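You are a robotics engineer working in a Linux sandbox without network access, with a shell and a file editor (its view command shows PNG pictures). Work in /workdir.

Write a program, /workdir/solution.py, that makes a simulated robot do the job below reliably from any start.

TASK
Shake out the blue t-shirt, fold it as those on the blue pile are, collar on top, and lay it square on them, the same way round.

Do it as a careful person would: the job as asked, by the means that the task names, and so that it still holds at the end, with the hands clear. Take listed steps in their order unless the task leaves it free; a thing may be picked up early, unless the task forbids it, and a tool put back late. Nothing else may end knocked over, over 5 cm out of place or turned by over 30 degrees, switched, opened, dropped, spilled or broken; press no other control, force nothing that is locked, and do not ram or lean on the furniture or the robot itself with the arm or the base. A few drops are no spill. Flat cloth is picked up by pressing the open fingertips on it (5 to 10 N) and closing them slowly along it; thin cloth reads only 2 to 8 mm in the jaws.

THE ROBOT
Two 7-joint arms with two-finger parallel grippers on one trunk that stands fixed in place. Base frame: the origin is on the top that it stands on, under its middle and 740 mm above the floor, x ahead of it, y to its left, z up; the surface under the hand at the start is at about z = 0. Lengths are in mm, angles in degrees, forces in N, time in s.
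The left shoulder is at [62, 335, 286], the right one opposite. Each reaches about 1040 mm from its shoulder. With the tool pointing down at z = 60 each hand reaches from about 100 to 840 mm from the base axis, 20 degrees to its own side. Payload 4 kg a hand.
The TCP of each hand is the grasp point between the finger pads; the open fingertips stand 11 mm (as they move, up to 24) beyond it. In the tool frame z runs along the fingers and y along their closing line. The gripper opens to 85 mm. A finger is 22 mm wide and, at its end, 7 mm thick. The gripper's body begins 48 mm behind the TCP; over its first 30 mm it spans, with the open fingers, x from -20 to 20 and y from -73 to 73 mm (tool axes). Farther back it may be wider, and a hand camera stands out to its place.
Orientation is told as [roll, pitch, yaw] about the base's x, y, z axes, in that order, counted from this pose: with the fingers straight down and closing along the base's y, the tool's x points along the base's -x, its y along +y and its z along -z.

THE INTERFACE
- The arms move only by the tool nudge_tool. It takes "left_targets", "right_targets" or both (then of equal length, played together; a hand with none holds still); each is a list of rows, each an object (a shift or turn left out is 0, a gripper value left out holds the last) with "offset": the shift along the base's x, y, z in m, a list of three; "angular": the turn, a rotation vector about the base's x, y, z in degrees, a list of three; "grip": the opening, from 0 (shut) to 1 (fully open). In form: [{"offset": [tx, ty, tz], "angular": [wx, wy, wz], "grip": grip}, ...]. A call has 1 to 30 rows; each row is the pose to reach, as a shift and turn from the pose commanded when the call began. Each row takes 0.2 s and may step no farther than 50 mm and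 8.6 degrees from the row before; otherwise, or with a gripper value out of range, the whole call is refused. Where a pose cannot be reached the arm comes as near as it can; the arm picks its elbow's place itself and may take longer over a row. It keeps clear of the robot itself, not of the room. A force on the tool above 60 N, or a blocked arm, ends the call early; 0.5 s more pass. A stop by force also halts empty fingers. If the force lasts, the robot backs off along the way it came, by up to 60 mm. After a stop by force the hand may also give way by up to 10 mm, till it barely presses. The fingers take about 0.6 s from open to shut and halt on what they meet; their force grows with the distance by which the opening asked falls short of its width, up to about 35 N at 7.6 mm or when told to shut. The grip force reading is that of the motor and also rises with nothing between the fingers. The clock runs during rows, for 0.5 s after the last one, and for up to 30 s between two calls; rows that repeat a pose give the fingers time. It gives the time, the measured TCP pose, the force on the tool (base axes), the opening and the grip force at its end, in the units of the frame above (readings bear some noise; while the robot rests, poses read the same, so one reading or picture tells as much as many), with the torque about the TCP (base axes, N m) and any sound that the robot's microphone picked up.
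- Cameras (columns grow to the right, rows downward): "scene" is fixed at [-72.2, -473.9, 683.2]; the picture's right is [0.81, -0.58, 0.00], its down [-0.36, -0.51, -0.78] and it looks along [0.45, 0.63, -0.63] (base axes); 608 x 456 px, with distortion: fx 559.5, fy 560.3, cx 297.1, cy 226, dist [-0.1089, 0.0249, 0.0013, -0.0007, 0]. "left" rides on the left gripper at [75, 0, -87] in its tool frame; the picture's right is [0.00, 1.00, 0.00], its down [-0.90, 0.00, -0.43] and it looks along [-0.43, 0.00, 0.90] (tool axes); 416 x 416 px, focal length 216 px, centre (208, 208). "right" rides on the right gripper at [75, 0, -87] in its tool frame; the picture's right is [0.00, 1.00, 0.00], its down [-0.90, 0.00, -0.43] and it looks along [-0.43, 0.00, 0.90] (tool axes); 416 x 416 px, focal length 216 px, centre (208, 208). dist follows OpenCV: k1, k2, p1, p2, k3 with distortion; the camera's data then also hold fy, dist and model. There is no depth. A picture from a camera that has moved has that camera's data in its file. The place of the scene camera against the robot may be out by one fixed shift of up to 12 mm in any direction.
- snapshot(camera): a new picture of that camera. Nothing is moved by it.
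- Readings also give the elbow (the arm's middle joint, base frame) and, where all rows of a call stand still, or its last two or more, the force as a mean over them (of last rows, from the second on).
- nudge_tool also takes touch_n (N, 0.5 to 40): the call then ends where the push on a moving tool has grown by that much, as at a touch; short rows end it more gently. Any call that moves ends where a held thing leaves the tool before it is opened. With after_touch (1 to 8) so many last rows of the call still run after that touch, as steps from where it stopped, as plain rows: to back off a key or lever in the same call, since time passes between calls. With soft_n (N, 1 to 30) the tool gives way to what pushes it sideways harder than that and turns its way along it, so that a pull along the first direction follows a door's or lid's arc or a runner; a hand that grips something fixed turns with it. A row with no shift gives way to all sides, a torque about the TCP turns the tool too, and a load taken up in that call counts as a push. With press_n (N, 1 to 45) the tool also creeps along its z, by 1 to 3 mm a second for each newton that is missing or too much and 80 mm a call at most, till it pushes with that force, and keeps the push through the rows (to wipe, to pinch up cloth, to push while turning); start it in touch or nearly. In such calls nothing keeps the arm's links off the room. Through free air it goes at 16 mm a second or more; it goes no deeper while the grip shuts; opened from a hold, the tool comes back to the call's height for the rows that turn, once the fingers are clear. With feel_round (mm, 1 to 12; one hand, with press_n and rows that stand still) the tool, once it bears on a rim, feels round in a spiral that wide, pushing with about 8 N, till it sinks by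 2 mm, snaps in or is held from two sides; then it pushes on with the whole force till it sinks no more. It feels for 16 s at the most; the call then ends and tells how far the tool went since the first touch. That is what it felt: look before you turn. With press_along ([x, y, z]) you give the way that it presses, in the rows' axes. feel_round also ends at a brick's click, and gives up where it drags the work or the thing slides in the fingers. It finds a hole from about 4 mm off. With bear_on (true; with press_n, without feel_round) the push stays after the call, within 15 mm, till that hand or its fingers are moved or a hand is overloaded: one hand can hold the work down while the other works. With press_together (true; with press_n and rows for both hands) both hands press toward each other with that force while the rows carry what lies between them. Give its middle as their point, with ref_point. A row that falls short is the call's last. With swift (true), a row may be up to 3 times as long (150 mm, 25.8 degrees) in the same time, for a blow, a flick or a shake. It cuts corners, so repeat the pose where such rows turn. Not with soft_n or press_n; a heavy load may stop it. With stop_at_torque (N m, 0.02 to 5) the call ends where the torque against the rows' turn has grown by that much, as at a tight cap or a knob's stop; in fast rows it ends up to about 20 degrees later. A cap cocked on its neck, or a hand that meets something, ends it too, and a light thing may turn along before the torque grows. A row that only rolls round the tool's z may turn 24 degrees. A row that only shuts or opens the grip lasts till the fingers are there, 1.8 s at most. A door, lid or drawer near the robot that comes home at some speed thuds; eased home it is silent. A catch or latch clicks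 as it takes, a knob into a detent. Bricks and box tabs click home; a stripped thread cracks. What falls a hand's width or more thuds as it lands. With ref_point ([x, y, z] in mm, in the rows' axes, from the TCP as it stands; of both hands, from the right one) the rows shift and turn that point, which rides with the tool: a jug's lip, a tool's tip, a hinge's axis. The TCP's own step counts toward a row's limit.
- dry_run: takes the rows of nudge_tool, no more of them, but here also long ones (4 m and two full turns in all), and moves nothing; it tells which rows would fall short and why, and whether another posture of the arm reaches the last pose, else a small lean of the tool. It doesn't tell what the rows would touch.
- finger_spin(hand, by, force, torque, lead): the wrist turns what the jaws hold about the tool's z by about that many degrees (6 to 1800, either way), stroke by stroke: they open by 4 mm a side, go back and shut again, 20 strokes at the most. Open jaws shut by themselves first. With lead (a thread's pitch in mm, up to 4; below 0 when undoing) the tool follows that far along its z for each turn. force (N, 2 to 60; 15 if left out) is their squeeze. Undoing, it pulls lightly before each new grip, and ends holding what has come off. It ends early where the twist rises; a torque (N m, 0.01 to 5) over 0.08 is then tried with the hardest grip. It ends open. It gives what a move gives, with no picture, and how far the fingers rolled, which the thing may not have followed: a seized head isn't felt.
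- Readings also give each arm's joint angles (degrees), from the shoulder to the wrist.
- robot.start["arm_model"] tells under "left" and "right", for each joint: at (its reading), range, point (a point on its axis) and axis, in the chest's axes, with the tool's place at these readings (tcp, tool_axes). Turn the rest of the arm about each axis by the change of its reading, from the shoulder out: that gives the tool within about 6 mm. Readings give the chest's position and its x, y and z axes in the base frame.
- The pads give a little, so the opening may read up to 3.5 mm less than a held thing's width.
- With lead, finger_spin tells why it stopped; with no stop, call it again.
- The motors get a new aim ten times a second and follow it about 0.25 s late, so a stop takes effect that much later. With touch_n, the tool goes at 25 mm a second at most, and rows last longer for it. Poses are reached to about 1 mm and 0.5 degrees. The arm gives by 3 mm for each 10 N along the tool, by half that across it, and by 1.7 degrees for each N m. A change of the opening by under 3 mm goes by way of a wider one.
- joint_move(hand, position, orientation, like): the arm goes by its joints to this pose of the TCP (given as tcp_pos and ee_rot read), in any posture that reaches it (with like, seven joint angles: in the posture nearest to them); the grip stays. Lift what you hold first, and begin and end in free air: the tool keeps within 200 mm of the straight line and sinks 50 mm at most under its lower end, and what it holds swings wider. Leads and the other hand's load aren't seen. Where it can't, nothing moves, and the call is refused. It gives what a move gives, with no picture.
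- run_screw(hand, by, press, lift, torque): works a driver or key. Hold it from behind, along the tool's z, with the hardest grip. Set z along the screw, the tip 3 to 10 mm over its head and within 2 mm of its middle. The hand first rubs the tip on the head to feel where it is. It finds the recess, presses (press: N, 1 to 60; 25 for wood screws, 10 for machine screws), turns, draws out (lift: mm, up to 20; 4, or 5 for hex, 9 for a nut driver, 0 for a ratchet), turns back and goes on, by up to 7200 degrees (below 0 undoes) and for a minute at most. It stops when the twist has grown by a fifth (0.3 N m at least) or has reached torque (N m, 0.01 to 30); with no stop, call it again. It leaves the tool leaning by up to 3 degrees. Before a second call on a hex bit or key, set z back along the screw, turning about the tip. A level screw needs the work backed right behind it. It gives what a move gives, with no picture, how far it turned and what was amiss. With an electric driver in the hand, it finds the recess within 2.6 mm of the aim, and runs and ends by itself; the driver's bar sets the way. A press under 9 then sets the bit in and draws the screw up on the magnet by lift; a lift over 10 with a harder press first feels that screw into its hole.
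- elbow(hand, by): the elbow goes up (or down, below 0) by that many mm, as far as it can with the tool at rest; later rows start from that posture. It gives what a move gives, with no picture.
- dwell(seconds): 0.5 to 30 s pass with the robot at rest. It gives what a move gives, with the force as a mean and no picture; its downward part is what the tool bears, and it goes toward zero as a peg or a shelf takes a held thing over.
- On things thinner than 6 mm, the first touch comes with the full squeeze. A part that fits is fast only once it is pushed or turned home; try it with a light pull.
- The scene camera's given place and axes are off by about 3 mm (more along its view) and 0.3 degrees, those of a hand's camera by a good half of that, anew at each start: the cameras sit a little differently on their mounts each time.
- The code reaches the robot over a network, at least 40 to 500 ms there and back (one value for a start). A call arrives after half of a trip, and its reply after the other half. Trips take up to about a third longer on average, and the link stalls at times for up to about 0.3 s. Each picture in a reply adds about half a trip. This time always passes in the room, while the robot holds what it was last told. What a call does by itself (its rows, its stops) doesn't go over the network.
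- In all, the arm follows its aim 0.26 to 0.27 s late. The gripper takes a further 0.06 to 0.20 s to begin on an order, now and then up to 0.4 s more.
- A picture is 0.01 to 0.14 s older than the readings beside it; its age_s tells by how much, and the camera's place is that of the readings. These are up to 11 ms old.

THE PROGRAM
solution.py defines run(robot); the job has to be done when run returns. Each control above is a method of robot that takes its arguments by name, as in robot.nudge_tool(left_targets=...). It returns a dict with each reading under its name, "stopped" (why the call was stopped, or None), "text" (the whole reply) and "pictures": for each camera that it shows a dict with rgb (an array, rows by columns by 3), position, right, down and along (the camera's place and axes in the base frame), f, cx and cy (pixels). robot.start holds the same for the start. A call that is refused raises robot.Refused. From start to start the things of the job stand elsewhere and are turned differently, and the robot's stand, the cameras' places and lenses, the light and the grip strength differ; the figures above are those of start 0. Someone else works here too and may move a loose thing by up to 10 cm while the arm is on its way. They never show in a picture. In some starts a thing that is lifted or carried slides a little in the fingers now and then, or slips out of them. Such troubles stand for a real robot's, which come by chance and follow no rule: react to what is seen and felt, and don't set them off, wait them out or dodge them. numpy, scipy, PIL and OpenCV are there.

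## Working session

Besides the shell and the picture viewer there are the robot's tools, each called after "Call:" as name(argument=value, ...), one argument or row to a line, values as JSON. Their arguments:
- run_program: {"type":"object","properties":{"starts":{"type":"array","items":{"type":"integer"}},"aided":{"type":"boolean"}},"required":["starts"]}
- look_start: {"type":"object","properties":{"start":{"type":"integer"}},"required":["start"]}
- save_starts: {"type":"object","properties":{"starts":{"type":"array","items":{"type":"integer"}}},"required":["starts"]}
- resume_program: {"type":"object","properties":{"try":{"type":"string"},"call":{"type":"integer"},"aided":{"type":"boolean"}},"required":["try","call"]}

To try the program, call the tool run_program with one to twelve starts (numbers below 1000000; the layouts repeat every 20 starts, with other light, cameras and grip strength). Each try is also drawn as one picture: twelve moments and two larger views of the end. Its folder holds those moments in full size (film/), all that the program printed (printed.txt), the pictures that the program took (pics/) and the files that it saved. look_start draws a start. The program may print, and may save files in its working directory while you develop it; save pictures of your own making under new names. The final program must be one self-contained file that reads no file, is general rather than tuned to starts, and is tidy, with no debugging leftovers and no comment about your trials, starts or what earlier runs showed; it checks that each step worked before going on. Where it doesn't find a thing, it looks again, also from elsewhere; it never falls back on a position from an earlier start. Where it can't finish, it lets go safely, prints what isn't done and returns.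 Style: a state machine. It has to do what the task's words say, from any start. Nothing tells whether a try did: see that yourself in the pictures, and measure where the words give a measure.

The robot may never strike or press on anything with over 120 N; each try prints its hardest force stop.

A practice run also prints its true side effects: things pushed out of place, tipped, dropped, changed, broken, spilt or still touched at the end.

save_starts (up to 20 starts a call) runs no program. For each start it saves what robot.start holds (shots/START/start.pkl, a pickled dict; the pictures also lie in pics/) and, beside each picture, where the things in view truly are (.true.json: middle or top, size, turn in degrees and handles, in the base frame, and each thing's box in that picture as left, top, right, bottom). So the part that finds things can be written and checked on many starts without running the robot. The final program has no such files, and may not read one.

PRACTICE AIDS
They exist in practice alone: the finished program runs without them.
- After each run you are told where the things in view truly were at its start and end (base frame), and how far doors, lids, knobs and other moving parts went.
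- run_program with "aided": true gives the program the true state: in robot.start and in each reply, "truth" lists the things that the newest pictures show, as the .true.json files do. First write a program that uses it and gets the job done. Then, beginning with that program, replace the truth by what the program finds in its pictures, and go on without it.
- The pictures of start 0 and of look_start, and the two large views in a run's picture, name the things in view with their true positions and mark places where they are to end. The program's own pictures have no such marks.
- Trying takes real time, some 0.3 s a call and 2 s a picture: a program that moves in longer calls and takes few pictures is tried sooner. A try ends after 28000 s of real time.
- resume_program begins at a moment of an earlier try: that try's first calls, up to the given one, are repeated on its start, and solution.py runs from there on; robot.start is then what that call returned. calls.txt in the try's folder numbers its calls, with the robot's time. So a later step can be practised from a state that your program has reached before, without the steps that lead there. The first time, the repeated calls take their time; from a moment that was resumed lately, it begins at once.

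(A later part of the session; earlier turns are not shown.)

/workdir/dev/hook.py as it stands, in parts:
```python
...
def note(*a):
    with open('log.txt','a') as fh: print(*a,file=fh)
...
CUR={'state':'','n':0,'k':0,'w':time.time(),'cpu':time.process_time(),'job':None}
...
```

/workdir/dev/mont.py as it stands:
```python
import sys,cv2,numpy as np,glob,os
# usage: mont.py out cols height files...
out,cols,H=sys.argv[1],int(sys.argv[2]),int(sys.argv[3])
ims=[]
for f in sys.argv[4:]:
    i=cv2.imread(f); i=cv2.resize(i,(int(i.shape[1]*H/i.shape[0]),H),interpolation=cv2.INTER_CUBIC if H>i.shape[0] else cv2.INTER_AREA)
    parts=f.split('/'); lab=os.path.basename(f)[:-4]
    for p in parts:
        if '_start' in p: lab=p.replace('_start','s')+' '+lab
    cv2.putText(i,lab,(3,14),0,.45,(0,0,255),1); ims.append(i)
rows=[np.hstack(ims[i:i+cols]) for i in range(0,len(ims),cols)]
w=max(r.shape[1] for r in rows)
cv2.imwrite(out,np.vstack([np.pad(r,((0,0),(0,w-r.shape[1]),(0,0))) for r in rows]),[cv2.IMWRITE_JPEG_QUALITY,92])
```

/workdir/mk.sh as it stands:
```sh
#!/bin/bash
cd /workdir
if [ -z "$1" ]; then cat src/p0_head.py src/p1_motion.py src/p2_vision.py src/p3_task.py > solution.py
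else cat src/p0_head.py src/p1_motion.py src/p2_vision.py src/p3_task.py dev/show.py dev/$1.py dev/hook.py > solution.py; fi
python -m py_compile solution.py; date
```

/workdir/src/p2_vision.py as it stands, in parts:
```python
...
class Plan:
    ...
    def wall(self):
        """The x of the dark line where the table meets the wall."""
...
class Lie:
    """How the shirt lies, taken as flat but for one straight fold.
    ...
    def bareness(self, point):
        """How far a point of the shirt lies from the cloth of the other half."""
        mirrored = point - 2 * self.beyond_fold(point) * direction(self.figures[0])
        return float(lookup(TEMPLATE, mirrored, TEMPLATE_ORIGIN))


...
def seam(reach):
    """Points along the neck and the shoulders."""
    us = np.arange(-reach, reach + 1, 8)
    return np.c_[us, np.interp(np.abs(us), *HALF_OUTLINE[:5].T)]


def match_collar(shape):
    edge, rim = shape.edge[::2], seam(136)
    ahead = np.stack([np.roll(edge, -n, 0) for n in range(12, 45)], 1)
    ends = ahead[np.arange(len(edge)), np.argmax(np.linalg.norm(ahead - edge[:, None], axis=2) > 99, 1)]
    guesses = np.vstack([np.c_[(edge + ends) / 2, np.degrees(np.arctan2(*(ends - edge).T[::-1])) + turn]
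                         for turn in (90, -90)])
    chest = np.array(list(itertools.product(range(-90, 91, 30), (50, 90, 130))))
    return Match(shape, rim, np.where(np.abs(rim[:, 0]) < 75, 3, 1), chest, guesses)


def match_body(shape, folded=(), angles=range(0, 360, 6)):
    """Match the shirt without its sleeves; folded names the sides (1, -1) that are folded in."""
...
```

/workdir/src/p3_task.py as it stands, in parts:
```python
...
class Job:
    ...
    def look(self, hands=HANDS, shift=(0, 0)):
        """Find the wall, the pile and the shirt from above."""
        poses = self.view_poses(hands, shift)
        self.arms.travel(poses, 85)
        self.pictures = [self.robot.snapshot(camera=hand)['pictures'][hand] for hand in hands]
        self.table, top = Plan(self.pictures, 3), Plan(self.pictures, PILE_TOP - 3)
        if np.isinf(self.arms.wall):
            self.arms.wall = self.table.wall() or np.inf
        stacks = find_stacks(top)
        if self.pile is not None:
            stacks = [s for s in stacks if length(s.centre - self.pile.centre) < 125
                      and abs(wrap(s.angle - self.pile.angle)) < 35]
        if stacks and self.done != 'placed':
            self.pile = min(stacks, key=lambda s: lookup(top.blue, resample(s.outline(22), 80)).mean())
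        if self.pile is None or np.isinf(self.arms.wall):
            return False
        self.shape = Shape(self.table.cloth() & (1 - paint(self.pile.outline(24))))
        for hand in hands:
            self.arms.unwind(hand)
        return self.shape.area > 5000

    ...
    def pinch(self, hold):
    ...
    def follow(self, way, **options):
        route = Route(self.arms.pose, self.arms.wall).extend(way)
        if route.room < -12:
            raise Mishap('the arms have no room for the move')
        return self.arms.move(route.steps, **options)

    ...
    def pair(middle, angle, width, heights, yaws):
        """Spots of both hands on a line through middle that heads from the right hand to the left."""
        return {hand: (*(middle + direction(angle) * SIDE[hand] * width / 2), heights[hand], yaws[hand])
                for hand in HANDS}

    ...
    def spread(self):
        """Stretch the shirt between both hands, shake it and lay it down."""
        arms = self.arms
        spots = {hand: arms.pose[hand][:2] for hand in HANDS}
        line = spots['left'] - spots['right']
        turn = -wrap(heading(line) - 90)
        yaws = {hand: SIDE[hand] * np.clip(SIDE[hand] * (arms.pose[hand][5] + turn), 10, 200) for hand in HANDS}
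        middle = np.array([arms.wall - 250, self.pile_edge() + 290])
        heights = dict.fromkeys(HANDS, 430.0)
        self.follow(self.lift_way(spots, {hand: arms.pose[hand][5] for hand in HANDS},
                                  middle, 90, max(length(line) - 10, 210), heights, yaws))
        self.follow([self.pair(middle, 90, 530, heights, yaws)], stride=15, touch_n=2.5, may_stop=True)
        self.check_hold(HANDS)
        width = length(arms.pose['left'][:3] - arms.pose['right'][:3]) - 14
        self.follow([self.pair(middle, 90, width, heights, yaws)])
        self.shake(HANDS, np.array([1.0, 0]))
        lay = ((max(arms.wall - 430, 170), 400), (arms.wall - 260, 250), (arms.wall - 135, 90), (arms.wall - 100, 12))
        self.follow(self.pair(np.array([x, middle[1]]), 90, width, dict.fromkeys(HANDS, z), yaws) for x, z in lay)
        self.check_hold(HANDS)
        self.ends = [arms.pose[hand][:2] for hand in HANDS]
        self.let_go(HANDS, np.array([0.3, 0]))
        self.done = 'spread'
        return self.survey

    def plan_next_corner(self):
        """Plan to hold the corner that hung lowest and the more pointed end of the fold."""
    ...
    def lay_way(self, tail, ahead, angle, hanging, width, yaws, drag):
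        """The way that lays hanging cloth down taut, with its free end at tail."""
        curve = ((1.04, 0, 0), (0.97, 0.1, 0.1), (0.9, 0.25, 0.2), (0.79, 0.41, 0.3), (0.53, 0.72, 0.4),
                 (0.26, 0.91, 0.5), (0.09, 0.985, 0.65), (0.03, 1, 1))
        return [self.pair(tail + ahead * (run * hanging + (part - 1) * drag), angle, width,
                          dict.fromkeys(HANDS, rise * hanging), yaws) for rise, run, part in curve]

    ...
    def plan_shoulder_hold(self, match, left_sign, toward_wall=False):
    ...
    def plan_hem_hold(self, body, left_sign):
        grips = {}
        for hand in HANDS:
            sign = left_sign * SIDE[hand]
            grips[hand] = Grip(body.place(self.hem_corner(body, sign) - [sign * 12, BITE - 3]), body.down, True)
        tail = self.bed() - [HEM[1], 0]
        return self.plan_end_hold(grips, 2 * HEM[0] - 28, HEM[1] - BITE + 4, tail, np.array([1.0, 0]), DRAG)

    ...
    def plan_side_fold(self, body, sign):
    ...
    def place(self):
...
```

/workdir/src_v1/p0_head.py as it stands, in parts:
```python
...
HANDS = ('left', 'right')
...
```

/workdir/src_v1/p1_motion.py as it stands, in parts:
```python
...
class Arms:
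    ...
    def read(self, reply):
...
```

```bash
cd /workdir && python - <<'E'
s=open('src/p2_vision.py').read()
s=s.replace('''def match_collar(shape):
    edge, rim = shape.edge[::2], seam(136)
''','''def match_collar(shape, near=None):
    edge, rim = shape.edge[::2], seam(136)
''')
s=s.replace('''    chest = np.array(list(itertools.product(range(-90, 91, 30), (50, 90, 130))))
''','''    if near is not None:
        guesses = guesses[np.argsort(np.linalg.norm(guesses[:, :2] - near, axis=1))[:44]]
    chest = np.array(list(itertools.product(range(-90, 91, 30), (50, 90, 130))))
''')
open('src/p2_vision.py','w').write(s)
s=open('src/p3_task.py').read()
s=s.replace('''        lay = ((max(arms.wall - 430, 170), 400), (arms.wall - 260, 250), (arms.wall - 135, 90), (arms.wall - 100, 12))
        self.follow(self.pair(np.array([x, middle[1]]), 90, width, dict.fromkeys(HANDS, z), yaws) for x, z in lay)
''','''        hanging = 380 if width < 380 else 300
        tail = np.array([arms.wall - 65 - hanging, middle[1]])
        self.follow(self.lay_way(tail, np.array([1.0, 0]), 90, hanging, width, yaws, np.clip(tail[0] - 130, -20, 50)))
''')
s=s.replace("return self.shape.area > 5000","return self.shape.area > 11000")
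open('src/p3_task.py','w').write(s)
E
cat > dev/v2.py <<'E'

STATES='prepare survey pick_up hang_and_drag take_tail spread lay_out fold_side fold_in_half place check recover'.split()
LIMIT=335; MISHAPS=2
def variant():
    global JAWS,BITE,SHOULDER,SHAKE,DRAG,SEQ
    JAWS,BITE=30,26
    SHOULDER,SEQ={24:(90,'hem'),26:(130,''),28:(112,'hem'),25:(130,'sh'),33:(112,''),20:(130,'hem'),0:(112,'hem')}[K]
    SHAKE=np.array([0,-85.] if K in (24,25,20) else [90,-30.])
    DRAG=50
    SEQ=(SEQ+' side side half place').split()
    note('VARIANT',K,SHOULDER,SEQ,time.ctime())
def survey(self):
    if not any(self.look(shift=shift) for shift in ((0, 0), (-70, 120), (-40, -130))): return None
    done,self.done=self.done,None
    last=CUR.get('last'); CUR['last']=None
    if done=='half': return self.place
    if last=='side':
        body=match_body(self.shape,self.folded,range(-12,13,6))
        if len(self.folded)==2:
            self.along=body.down; return self.fold_in_half
        self.hold=self.plan_side_fold(body,-1); self.folded.append(-1); CUR['last']='side'
        return self.hold and self.fold_side
    if self.shape.area>88000:
        body=match_body(self.shape,(),range(-12,13,6) if last=='lay' else range(0,360,6))
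        if body.error<(11 if last=='lay' else 6) and body.down[0]>.9:
            step=SEQ.pop(0) if SEQ else 'side'
            if step=='side':
                self.folded=[1]; self.hold=self.plan_side_fold(body,1); CUR['last']='side'
                return self.hold and self.fold_side
            self.hold=self.plan_hem_hold(body,1) if step=='hem' else self.plan_shoulder_hold(body,1)
            CUR['last']='lay'
            if self.hold: return self.lay_out
    if self.shape.area>55000:
        lie=Lie(self.shape); m=match_collar(self.shape)
        ok=m.error<2.3
        if not ok and lie.error<14 and min(lie.bareness(np.array([u,50.])) for u in (-110,0,110))>5:
            m=match_collar(self.shape,lie.place(np.zeros(2))); ok=m.error<4.6
        if ok:
            self.hold=self.plan_shoulder_hold(m,1 if m.down[0]>0 else -1); CUR['last']='lay'
            if self.hold: return self.lay_out
    if done=='spread':
        self.hold=self.plan_next_corner()
        if self.hold:
            self.pinch(self.hold); return self.spread
    return self.pick_up
Job.survey=survey
E
./mk.sh v2; for a in "405 -365 1" "305 -265 1" "355 -315 -1"; do python dev/fake.py $a; done; for f in fake/f405_365_1* fake/f355_315_-1* fake/f305_265_1*; do echo $f; grep -E "^(==|MISH|Trace|LIMIT|   tight)" $f/log.txt | cut -c1-200 | tr '\n' ' '; grep -E "^[0-9]+ " $f/log.txt | tail -1 | cut -c1-60; done
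```

```text
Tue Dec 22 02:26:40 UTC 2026
fake/f405_365_1_start0
== prepare == survey == pick_up == hang_and_drag == take_tail == hang_and_drag == take_tail == spread == survey == lay_out == survey == lay_out == survey == fold_side == survey == fold_side == survey == fold_in_half == survey == place == check 111 [check] nudge14 t=197.7 w=0 c=0.0 | L 295 55 478 r 0 0 0
fake/f355_315_-1_start0
== prepare == survey == pick_up == hang_and_drag == take_tail == hang_and_drag == take_tail == spread == survey == lay_out == survey == lay_out == survey == fold_side == survey == fold_side == survey == fold_in_half == survey == place == check 109 [check] nudge14 t=188.9 w=0 c=0.0 | L 295 55 478 r 0 0 -
fake/f305_265_1_start0
== prepare == survey == pick_up == hang_and_drag == take_tail == hang_and_drag == take_tail == spread    tight 7 [{'left': [130.0, 337.0, 312.0, 20.0, 0.0, 92.0], 'right': [130.0, -101.0, 312.0, 0.0, 0.0, -45.0]}, {'left': [162.0, 337.0, 291.0, 10.0, 0.0, 92.0], 'right': [162.0, -101.0, 291.0, 0.0, 0. == survey == lay_out == survey == lay_out == survey == fold_side == survey == fold_side == survey == fold_in_half == survey == place == check 109 [check] nudge14 t=189.3 w=0 c=0.0 | L 295 55 478 r 0 0 0
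```

Call:
run_program(
  starts=[20,24,25,26,28,33],
)

```text
start 20: the program ran to its end; ended at 158 s after 59 calls; force stops 0; side effects: child tee is still touched; picture: runs/009_start20/film.png
truly, at the start (base frame, mm): blue t-shirt middle [160.0, 23.0, 22.0]; folded blue t-shirt middle [355.0, -315.0, 31.0], turned -89.0 degrees; folded blue t-shirt middle [365.0, -311.0, 10.0], turned -91.0 degrees
truly, at the end (base frame, mm): blue t-shirt middle [360.0, 168.0, 16.0]; folded blue t-shirt middle [355.0, -315.0, 31.0], turned -89.0 degrees; folded blue t-shirt middle [365.0, -311.0, 10.0], turned -91.0 degrees; yellow plug middle [221.0, -678.0, 6.0], turned 179.0 degrees
take_tail: the right hand has no cloth
take_tail: the right hand has no cloth
pick_up: the left hand has no cloth

start 24: the program ran to its end; ended at 271 s after 117 calls; force stops 0; side effects: none; picture: runs/009_start24/film.png
truly, at the start (base frame, mm): blue t-shirt middle [204.0, 63.0, 22.0]; folded blue t-shirt middle [405.0, -365.0, 31.0], turned -89.0 degrees; folded blue t-shirt middle [415.0, -360.0, 10.0], turned -91.0 degrees
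truly, at the end (base frame, mm): blue t-shirt middle [421.0, -351.0, 52.0]

start 25: the program ran to its end; ended at 247 s after 119 calls; force stops 0; side effects: none; picture: runs/009_start25/film.png
truly, at the start (base frame, mm): blue t-shirt middle [216.0, 73.0, 22.0]; folded blue t-shirt middle [405.0, -315.0, 31.0], turned -89.0 degrees; folded blue t-shirt middle [415.0, -310.0, 10.0], turned -91.0 degrees
truly, at the end (base frame, mm): blue t-shirt middle [412.0, -315.0, 55.0]

start 26: the program ran to its end; ended at 327 s after 119 calls; force stops 0; side effects: none; picture: runs/009_start26/film.png
truly, at the start (base frame, mm): blue t-shirt middle [211.0, 89.0, 22.0]; folded blue t-shirt middle [405.0, -265.0, 31.0], turned -89.0 degrees; folded blue t-shirt middle [415.0, -260.0, 10.0], turned -91.0 degrees
truly, at the end (base frame, mm): blue t-shirt middle [396.0, -266.0, 58.0]

start 28: the program ran to its end; ended at 272 s after 117 calls; force stops 0; side effects: none; picture: runs/009_start28/film.png
truly, at the start (base frame, mm): blue t-shirt middle [178.0, 71.0, 22.0]; folded blue t-shirt middle [405.0, -315.0, 31.0], turned -89.0 degrees; folded blue t-shirt middle [415.0, -311.0, 10.0], turned -91.0 degrees
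truly, at the end (base frame, mm): blue t-shirt middle [402.0, -308.0, 57.0]; folded blue t-shirt middle [405.0, -315.0, 31.0], turned -89.0 degrees

start 33: the program ran to its end; ended at 337 s after 132 calls; force stops 0; side effects: none; picture: runs/009_start33/film.png
truly, at the start (base frame, mm): blue t-shirt middle [106.0, 146.0, 22.0]; folded blue t-shirt middle [305.0, -265.0, 31.0], turned -89.0 degrees; folded blue t-shirt middle [315.0, -261.0, 10.0], turned -91.0 degrees
truly, at the end (base frame, mm): blue t-shirt middle [296.0, 80.0, 11.0]
take_tail: the right hand has no cloth
spread: stopped in row 3 (right hand): the held thing left the tool; the commanded pose is now the measured one
```

```bash
cd /workdir; cat > dev/sum.sh <<'E'
#!/bin/bash
for d in runs/$1_start*; do echo "--- $d  $(grep -E '^[0-9]+ ' $d/log.txt | tail -1 | grep -oE 't=[0-9.]+')"; grep -E "^(VARIANT|LOOK|LIE|MATCH|== [^s]|== sp|MISHAP|LIMIT|Traceback|REFUSED|NOTE)" $d/log.txt | sed -E 's/wall.*area/a/; s/LOOK ([0-9]+) call/\nL\1 c/; s/(MISHAP.{70}).*/\1/; s/== /→/' | tr '\n' '|' | sed 's/||/\n/g'; echo; done
E
chmod +x dev/sum.sh; dev/sum.sh 009
```

```text
--- runs/009_start20  t=158.4
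VARIANT 20 130 ['hem', 'side', 'side', 'half', 'place'] Tue Dec 22 02:27:55 2026|→prepare
L1 c 5 a 22456.0|→pick_up|→hang_and_drag|→take_tail
L2 c 12 a 63016.0|→hang_and_drag|→take_tail
L3 c 21 a 45296.0|→hang_and_drag|→take_tail
L4 c 30 a 46280.0|MISHAP in check_hold the right hand has no cloth|MISHAP in pinch the right hand has no cloth|MISHAP in take_tail the right hand has no cloth|→recover
L5 c 39 a 44984.0|→pick_up|→hang_and_drag|→take_tail
L6 c 46 a 45552.0|MISHAP in check_hold the right hand has no cloth|MISHAP in pinch the right hand has no cloth|MISHAP in take_tail the right hand has no cloth|→recover
L7 c 57 a 34084.0|→pick_up|MISHAP in check_hold the left hand has no cloth|MISHAP in pinch the left hand has no cloth|MISHAP in pick_up the left hand has no cloth|→recover|LIMIT|
--- runs/009_start24  t=270.4
VARIANT 24 90 ['hem', 'side', 'side', 'half', 'place'] Tue Dec 22 02:27:37 2026|→prepare
L1 c 5 a 21480.0|→pick_up|→hang_and_drag|→take_tail
L2 c 12 a 51884.0|→hang_and_drag|→take_tail
L3 c 21 a 56300.0|→spread
L4 c 32 a 96520.0|MATCH 81 12.4 [342. 189.] -34.0|LIE 8.3 [  43.   66. -170.  576.   92.]|MATCH 35 1.6 [351. 200.] -37.2|→lay_out
L5 c 52 a 115224.0|MATCH 81 6.2 [128.  21.] -0.3|→lay_out
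L6 c 70 a 123496.0|MATCH 81 2.5 [141.  79.] -5.0|→fold_side
L7 c 81 a 87600.0|MATCH 76 6.9 [143.  59.] -3.8|→fold_side
L8 c 92 a 61096.0|MATCH 71 7.7 [145.  77.] -8.4|→fold_in_half
L9 c 105 a 33536.0|→place|→check
L10 c 117 a 1092.0|
--- runs/009_start25  t=246.6
VARIANT 25 130 ['sh', 'side', 'side', 'half', 'place'] Tue Dec 22 02:27:35 2026|→prepare
L1 c 3 a 19724.0|→pick_up|→hang_and_drag|→take_tail
L2 c 10 a 43968.0|→hang_and_drag|→take_tail
L3 c 19 a 43644.0|→spread
L4 c 32 a 92316.0|MATCH 81 13.1 [443. 278.] -89.8|LIE 6.7 [  42.   61. -174.  583.   85.]|MATCH 35 1.1 [370. 211.] -43.1|→lay_out
L5 c 50 a 122100.0|MATCH 81 4.0 [148.  18.] 7.9|→lay_out
L6 c 68 a 119392.0|MATCH 81 4.2 [138.  49.] 1.6|→fold_side
L7 c 79 a 91964.0|MATCH 76 5.5 [133.  37.] 3.8|→fold_side
L8 c 90 a 61952.0|MATCH 71 6.7 [138.  47.] 2.5|→fold_in_half
L9 c 105 a 35092.0|→place|→check
L10 c 119 a 3948.0|
--- runs/009_start26  t=325.0
VARIANT 26 130 ['side', 'side', 'half', 'place'] Tue Dec 22 02:27:57 2026|→prepare
L1 c 3 a 21548.0|→pick_up|→hang_and_drag|→take_tail
L2 c 10 a 53320.0|→hang_and_drag|→take_tail
L3 c 19 a 59984.0|→spread
L4 c 30 a 82076.0|LIE 13.8 [168. -17. 178. 591. 102.]|MATCH 35 5.5 [394. 157.] -14.6|→spread
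L5 c 41 a 81540.0|LIE 5.4 [  42.   35. -179.  581.  119.]|MATCH 35 2.5 [422. 280.] -48.5|→spread
L6 c 52 a 119976.0|MATCH 81 6.2 [369. 318.] -72.9|LIE 6.4 [ 13. 142. 182. 581. 135.]|MATCH 35 1.2 [370. 317.] -74.9|→lay_out
L7 c 71 a 119668.0|MATCH 81 3.7 [154.  81.] 2.6|→fold_side
L8 c 83 a 88600.0|MATCH 76 5.9 [157.  81.] 0.8|→fold_side
L9 c 94 a 61812.0|MATCH 71 7.3 [154.  97.] 1.4|→fold_in_half
L10 c 107 a 32776.0|→place|→check
L11 c 119 a 72.0|
--- runs/009_start28  t=272.3
VARIANT 28 112 ['hem', 'side', 'side', 'half', 'place'] Tue Dec 22 02:27:34 2026|→prepare
L1 c 3 a 21300.0|→pick_up|→hang_and_drag|→take_tail
L2 c 10 a 51108.0|→hang_and_drag|→take_tail
L3 c 19 a 46484.0|→spread
L4 c 32 a 90184.0|MATCH 81 14.2 [532. 328.] -104.5|LIE 6.4 [  48.   52. -177.  576.  104.]|MATCH 35 1.9 [365. 221.] -37.2|→lay_out
L5 c 50 a 123188.0|MATCH 81 3.5 [143.  32.] -5.0|→lay_out
L6 c 68 a 125076.0|MATCH 81 2.0 [138.  52.] -1.8|→fold_side
L7 c 79 a 91632.0|MATCH 76 4.2 [138.  42.] -0.3|→fold_side
L8 c 90 a 61188.0|MATCH 71 7.5 [139.  57.] 0.5|→fold_in_half
L9 c 103 a 31808.0|→place|→check
L10 c 117 a 16.0|
--- runs/009_start33  t=334.1
VARIANT 33 112 ['side', 'side', 'half', 'place'] Tue Dec 22 02:27:36 2026|→prepare
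L1 c 3 a 20224.0|→pick_up|→hang_and_drag|→take_tail
L2 c 10 a 60412.0|MISHAP in check_hold the right hand has no cloth|MISHAP in pinch the right hand has no cloth|MISHAP in take_tail the right hand has no cloth|→recover
L3 c 19 a 59816.0|LIE 18.0 [129.  -7. -22. 237. 199.]|MATCH 35 4.5 [406.  66.] 153.3|→pick_up|→hang_and_drag|→take_tail
L4 c 26 a 47876.0|→hang_and_drag|→take_tail
L5 c 37 a 61536.0|→spread
L6 c 48 a 78116.0|LIE 10.3 [178.  -4. 179. 485. 113.]|MATCH 35 4.3 [302. 149.] -32.9|→spread
L7 c 59 a 95812.0|MATCH 81 12.3 [140. 130.] -1.2|LIE 16.7 [  9. -87. -97. 355. 251.]|MATCH 35 3.3 [140. 117.] 6.5|→spread
L8 c 70 a 100636.0|MATCH 81 11.2 [565. 113.] 176.1|LIE 12.8 [  90. -108.  179.  485.  125.]|MATCH 35 5.0 [390. 291.] -88.3|→spread|MISHAP in spread stopped in row 3 (right hand): the held thing left the tool|→recover|→hang_and_drag|→take_tail
L9 c 82 a 38032.0|→spread
L10 c 93 a 75544.0|LIE 6.2 [127.  20. 180. 500. 124.]|MATCH 35 1.8 [316.   9.] 35.7|→lay_out
L11 c 111 a 111408.0|MATCH 81 6.1 [105.  90.] -3.8|→fold_side
L12 c 123 a 85320.0|MATCH 76 8.0 [108.  89.] -5.1|→fold_side|LIMIT|
```

```bash
cd /workdir && sed -i 's/im=top(L\[.pictures.\],res=max(0.8,780\*cols\/1960))/im=top(L["pictures"],z=58 if L["done"]=="placed" else 3,res=max(0.8,780*cols\/1960),**(dict(y0=-560,y1=220) if L["done"]=="placed" else {}))/' dev/big.py && python dev/big.py pics/m.jpg 3 009_start28:{5,6,7,8,9,10} 009_start24:{5,6,7,8,9,10}; python dev/big.py pics/m2.jpg 3 009_start25:{5,6,7,8,9,10} 009_start26:{6,7,8,9,10,11}
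```

```text
(no output)
```

View /workdir/pics/m.jpg

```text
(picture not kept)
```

View /workdir/pics/m2.jpg

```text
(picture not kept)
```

```bash
cd /workdir && ls runs/009_start28/pics/*.png | xargs -n1 basename | tr '\n' ' '; sed -n '/LOOK 6/,$p' runs/009_start28/log.txt | cut -c1-215
```

```text
000_left.png 000_right.png 000_scene.png 002_left.png 003_right.png 013_right.png 026_left.png 040_left.png 041_right.png 049_scene.png 054_left.png 055_right.png 057_scene.png 060_scene.png 061_left.png 062_right.png 066_left.png 067_right.png 071_scene.png 075_left.png 076_right.png 079_scene.png 081_scene.png 082_left.png 083_right.png 086_left.png 087_right.png 091_scene.png 093_scene.png 094_left.png 095_right.png 098_left.png 099_right.png 103_scene.png 105_scene.png 106_left.png 107_right.png 110_left.png 111_right.png 116_scene.png 118_scene.png 119_left.png 120_right.png 125_left.png 126_right.png 129_scene.png 131_scene.png 133_left.png 134_right.png 138_left.png 139_right.png LOOK 6 call 68 wall 626.0 pile (array([ 405., -313.]), 1.3) area 125076.0
MATCH 81 2.0 [138.  52.] -1.8
== fold_side
PINCH room 20 cost 2.0 {'right': [232.0, 222.0, 4.0, 7.0, -0.0, -2.0], 'left': [531.0, 182.0, 4.0, -7.0, 0.0, -2.0]}
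69 [fold_side] nudge15 t=170.0 w=6 c=0.8 | L 529 184 32 r 0 -7 -2 F 0 0 -0 o=30.6 q 11 42 -11 104 21 29 145 | R 236 222 35 r -0 7 -2 F -0 0 -0 o=30.6 q 50 61 -40 72 32 60 88
70 [fold_side] nudge9P t=172.5 w=30 c=0.0 | L 529 169 28 r 0 -7 -2 F 1 2 6 o=2.8 q 13 43 -11 104 21 28 143 | R 235 209 29 r 0 7 -2 F 0 2 6 o=5.6 q 48 60 -40 76 33 57 87
72 [fold_side] nudge11 t=175.9 w=50 c=0.0 | L 527 89 35 r 0 0 -2 F -0 -0 2 o=2.8 q 18 49 -16 89 17 45 141 | R 230 67 34 r -1 10 -2 F 1 0 1 o=5.1 q 34 51 -42 103 33 45 87
76 [fold_side] nudge11 t=180.0 w=28 c=0.0 | L 528 90 164 r -0 0 -2 F 0 -0 0 o=29.7 q 16 38 -19 82 13 62 144 | R 229 68 163 r -1 10 -2 F 0 -0 -1 o=29.5 q 29 40 -52 96 24 62 92
== survey
77 [survey] nudge10 t=182.8 w=3 c=0.0 | L 294 177 478 r 0 -0 -0 F 0 0 0 o=85.0 q 7 -3 -24 78 -1 105 149 | R 296 -178 479 r 0 -0 0 F 0 0 0 o=85.3 q -32 -4 -58 76 -3 105 154
LOOK 7 call 79 wall 626.0 pile (array([ 405., -313.]), 1.6) area 91632.0
MATCH 76 4.2 [138.  42.] -0.3
== fold_side
PINCH room 28 cost 0.5 {'left': [225.0, -131.0, 4.0, 0.0, -0.0, -0.0], 'right': [525.0, -101.0, 4.0, 0.0, -0.0, -0.0]}
80 [fold_side] nudge14 t=188.1 w=6 c=0.8 | L 226 -132 36 r 0 0 -0 F 0 -0 -1 o=29.9 q 54 47 -25 96 27 43 88 | R 524 -102 34 r -0 0 -0 F -0 -0 1 o=30.5 q 4 54 -40 90 41 52 122
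81 [fold_side] nudge9P t=190.6 w=25 c=0.0 | L 227 -120 28 r -0 0 -0 F -1 -1 6 o=6.1 q 54 47 -25 99 28 40 87 | R 527 -87 27 r 0 0 -0 F -1 -2 8 o=7.0 q 6 55 -39 88 41 52 121
83 [fold_side] nudge11 t=193.9 w=31 c=0.0 | L 225 22 36 r 0 0 -0 F 1 0 2 o=3.7 q 44 36 -24 124 32 26 87 | R 525 -12 35 r -0 0 -0 F 0 0 2 o=3.4 q 14 58 -39 79 40 57 118
87 [fold_side] nudge11 t=197.9 w=27 c=0.0 | L 227 23 163 r 0 0 0 F -0 1 -0 o=30.1 q 32 21 -37 116 17 49 101 | R 526 -11 164 r 0 0 -0 F -1 -0 1 o=29.7 q 13 49 -44 72 33 72 123
== survey
88 [survey] nudge10 t=200.7 w=4 c=0.0 | L 294 172 478 r -0 0 -0 F 0 0 -1 o=85.1 q 4 -2 -28 77 -1 105 148 | R 292 -176 477 r 0 -0 0 F 0 -0 -1 o=85.1 q -27 -4 -53 77 -4 105 153
LOOK 8 call 90 wall 626.0 pile (array([ 405., -313.]), 1.3) area 61188.0
MATCH 71 7.5 [139.  57.] 0.5
== fold_in_half
PINCH room 12 cost 16.6 {'left': [531.0, 104.0, 8.0, 0.0, 21.0, 269.0], 'right': [527.0, 1.0, 8.0, -0.0, -21.0, -91.0]}
91 [fold_in_half] nudge23 t=207.4 w=4 c=0.7 | L 434 139 280 r 12 4 159 F 0 0 -0 o=29.6 q 7 15 -14 97 -9 65 5 | R 431 -77 279 r 7 10 -53 F 0 0 -0 o=30.5 q -7 23 -48 92 8 64 86
92 [fold_in_half] nudge19 t=212.0 w=7 c=0.0 | L 532 111 36 r -0 -21 -91 F 1 0 0 o=29.6 q 14 46 2 98 -37 38 -71 | R 527 -6 37 r 0 21 -91 F 1 -0 0 o=30.5 q 7 52 -30 92 9 30 57
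93 [fold_in_half] nudge9P t=214.5 w=24 c=0.0 | L 518 112 31 r 0 -21 -92 F 2 0 5 o=2.7 q 13 45 1 101 -39 35 -69 | R 514 -6 28 r 1 21 -91 F 2 0 5 o=2.4 q 7 52 -29 96 9 26 57
95 [fold_in_half] nudge23 t=220.2 w=61 c=0.0 | L 190 120 40 r -31 -20 -86 F -1 0 0 o=2.7 q 18 41 -4 134 -47 37 -65 | R 176 3 43 r 9 10 -90 F -0 -1 1 o=2.4 q 84 30 10 136 40 3 -27
99 [fold_in_half] nudge11 t=224.3 w=31 c=0.0 | L 191 118 169 r -31 -19 -86 F 0 1 -1 o=30.4 q 22 19 1 129 -34 60 -86 | R 174 4 173 r 9 10 -90 F -0 -1 1 o=30.9 q 63 10 -16 126 19 34 -4
== survey
100 [survey] nudge23 t=229.6 w=5 c=0.0 | L 252 153 353 r 14 3 111 F -0 -0 0 o=84.6 q 18 -3 -9 102 -13 88 44 | R 246 -102 354 r 6 -1 -38 F -0 0 0 o=85.2 q 44 -6 -6 104 -0 77 92
101 [survey] nudge16 t=233.5 w=3 c=0.0 | L 295 176 477 r -0 0 0 F 0 0 1 o=84.6 q 24 -3 -8 78 -1 105 148 | R 296 -175 477 r 0 -0 -0 F -1 -1 -1 o=85.2 q 40 -3 7 78 0 105 146
LOOK 9 call 103 wall 626.0 pile (array([ 405., -313.]), 1.6) area 31808.0
== place
PINCH room 23 cost 26.8 {'left': [331.0, 110.0, 16.0, 1.0, 28.0, 89.0], 'right': [333.0, -12.0, 16.0, -1.0, -28.0, -91.0]}
104 [place] nudge17 t=239.6 w=11 c=0.8 | L 331 120 42 r 0 28 89 F 0 -0 0 o=45.8 q -13 42 -36 137 -76 4 154 | R 333 -21 42 r 0 28 -91 F 0 0 0 o=46.5 q 26 37 -6 132 -101 20 157
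105 [place] nudge9P t=242.2 w=37 c=0.0 | L 309 121 36 r 0 28 89 F 1 1 5 o=4.5 q -24 53 -54 140 -69 -14 146 | R 311 -20 35 r 1 28 -91 F 2 0 6 o=5.8 q 32 38 -2 135 -114 24 168
107 [place] nudge26 t=252.3 w=109 c=0.0 | L 523 -236 278 r -0 30 90 F -0 0 -0 o=4.5 q 37 47 -12 48 -14 64 51 | R 517 -379 277 r 20 20 -87 F -0 0 -0 o=5.8 q 125 -17 143 103 -19 53 120
109 [place] nudge16 t=257.4 w=53 c=0.0 | L 332 -243 81 r 11 30 92 F -0 1 1 o=4.0 q 39 50 -23 88 -20 28 56 | R 330 -384 84 r 11 20 -88 F 1 1 1 o=5.8 q 113 -28 147 139 -21 22 146
112 [place] nudge11 t=261.0 w=35 c=0.0 | L 333 -245 210 r 11 30 92 F 0 0 -2 o=30.1 q 42 39 -18 80 -20 45 48 | R 330 -381 213 r 10 20 -89 F 0 0 -1 o=30.5 q 97 -4 135 128 -23 55 142
== check
113 [check] nudge14 t=266.6 w=4 c=0.0 | L 295 58 479 r -0 0 -0 F -0 0 1 o=84.9 q 26 10 -30 66 5 106 126 | R 296 -298 478 r 0 0 0 F -0 -1 0 o=85.1 q 76 -17 45 84 12 108 152
116 [check] nudge3 t=268.9 w=1 c=0.3 | L 295 57 478 r -0 0 -0 F 0 1 0 o=84.9 q 26 10 -30 66 5 106 126 | R 240 -251 422 r -0 0 0 F -0 1 0 o=85.1 q 73 -21 29 99 10 99 136
117 [check] joint0 t=272.3 w=3 c=0.0 | L 295 57 478 r -0 0 -0 F -1 0 0 o=84.9 q 26 10 -30 66 5 106 126 | R 240 -250 424 r 0 -0 0 F 0 -0 0 o=85.1 q 17 -16 -4 98 -1 98 159
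LOOK 10 call 117 wall 626.0 pile (array([ 405., -313.]), 1.6) area 16.0
```

```bash
cd /workdir && d=runs/009_start28/pics; python dev/mont.py pics/m.jpg 5 380 $d/{091_scene,093_scene,094_left,095_right,103_scene,105_scene,106_left,107_right,116_scene,118_scene,119_left,120_right,129_scene,131_scene,133_left,134_right,082_left,083_right,079_scene}.png
```

```text
(no output)
```

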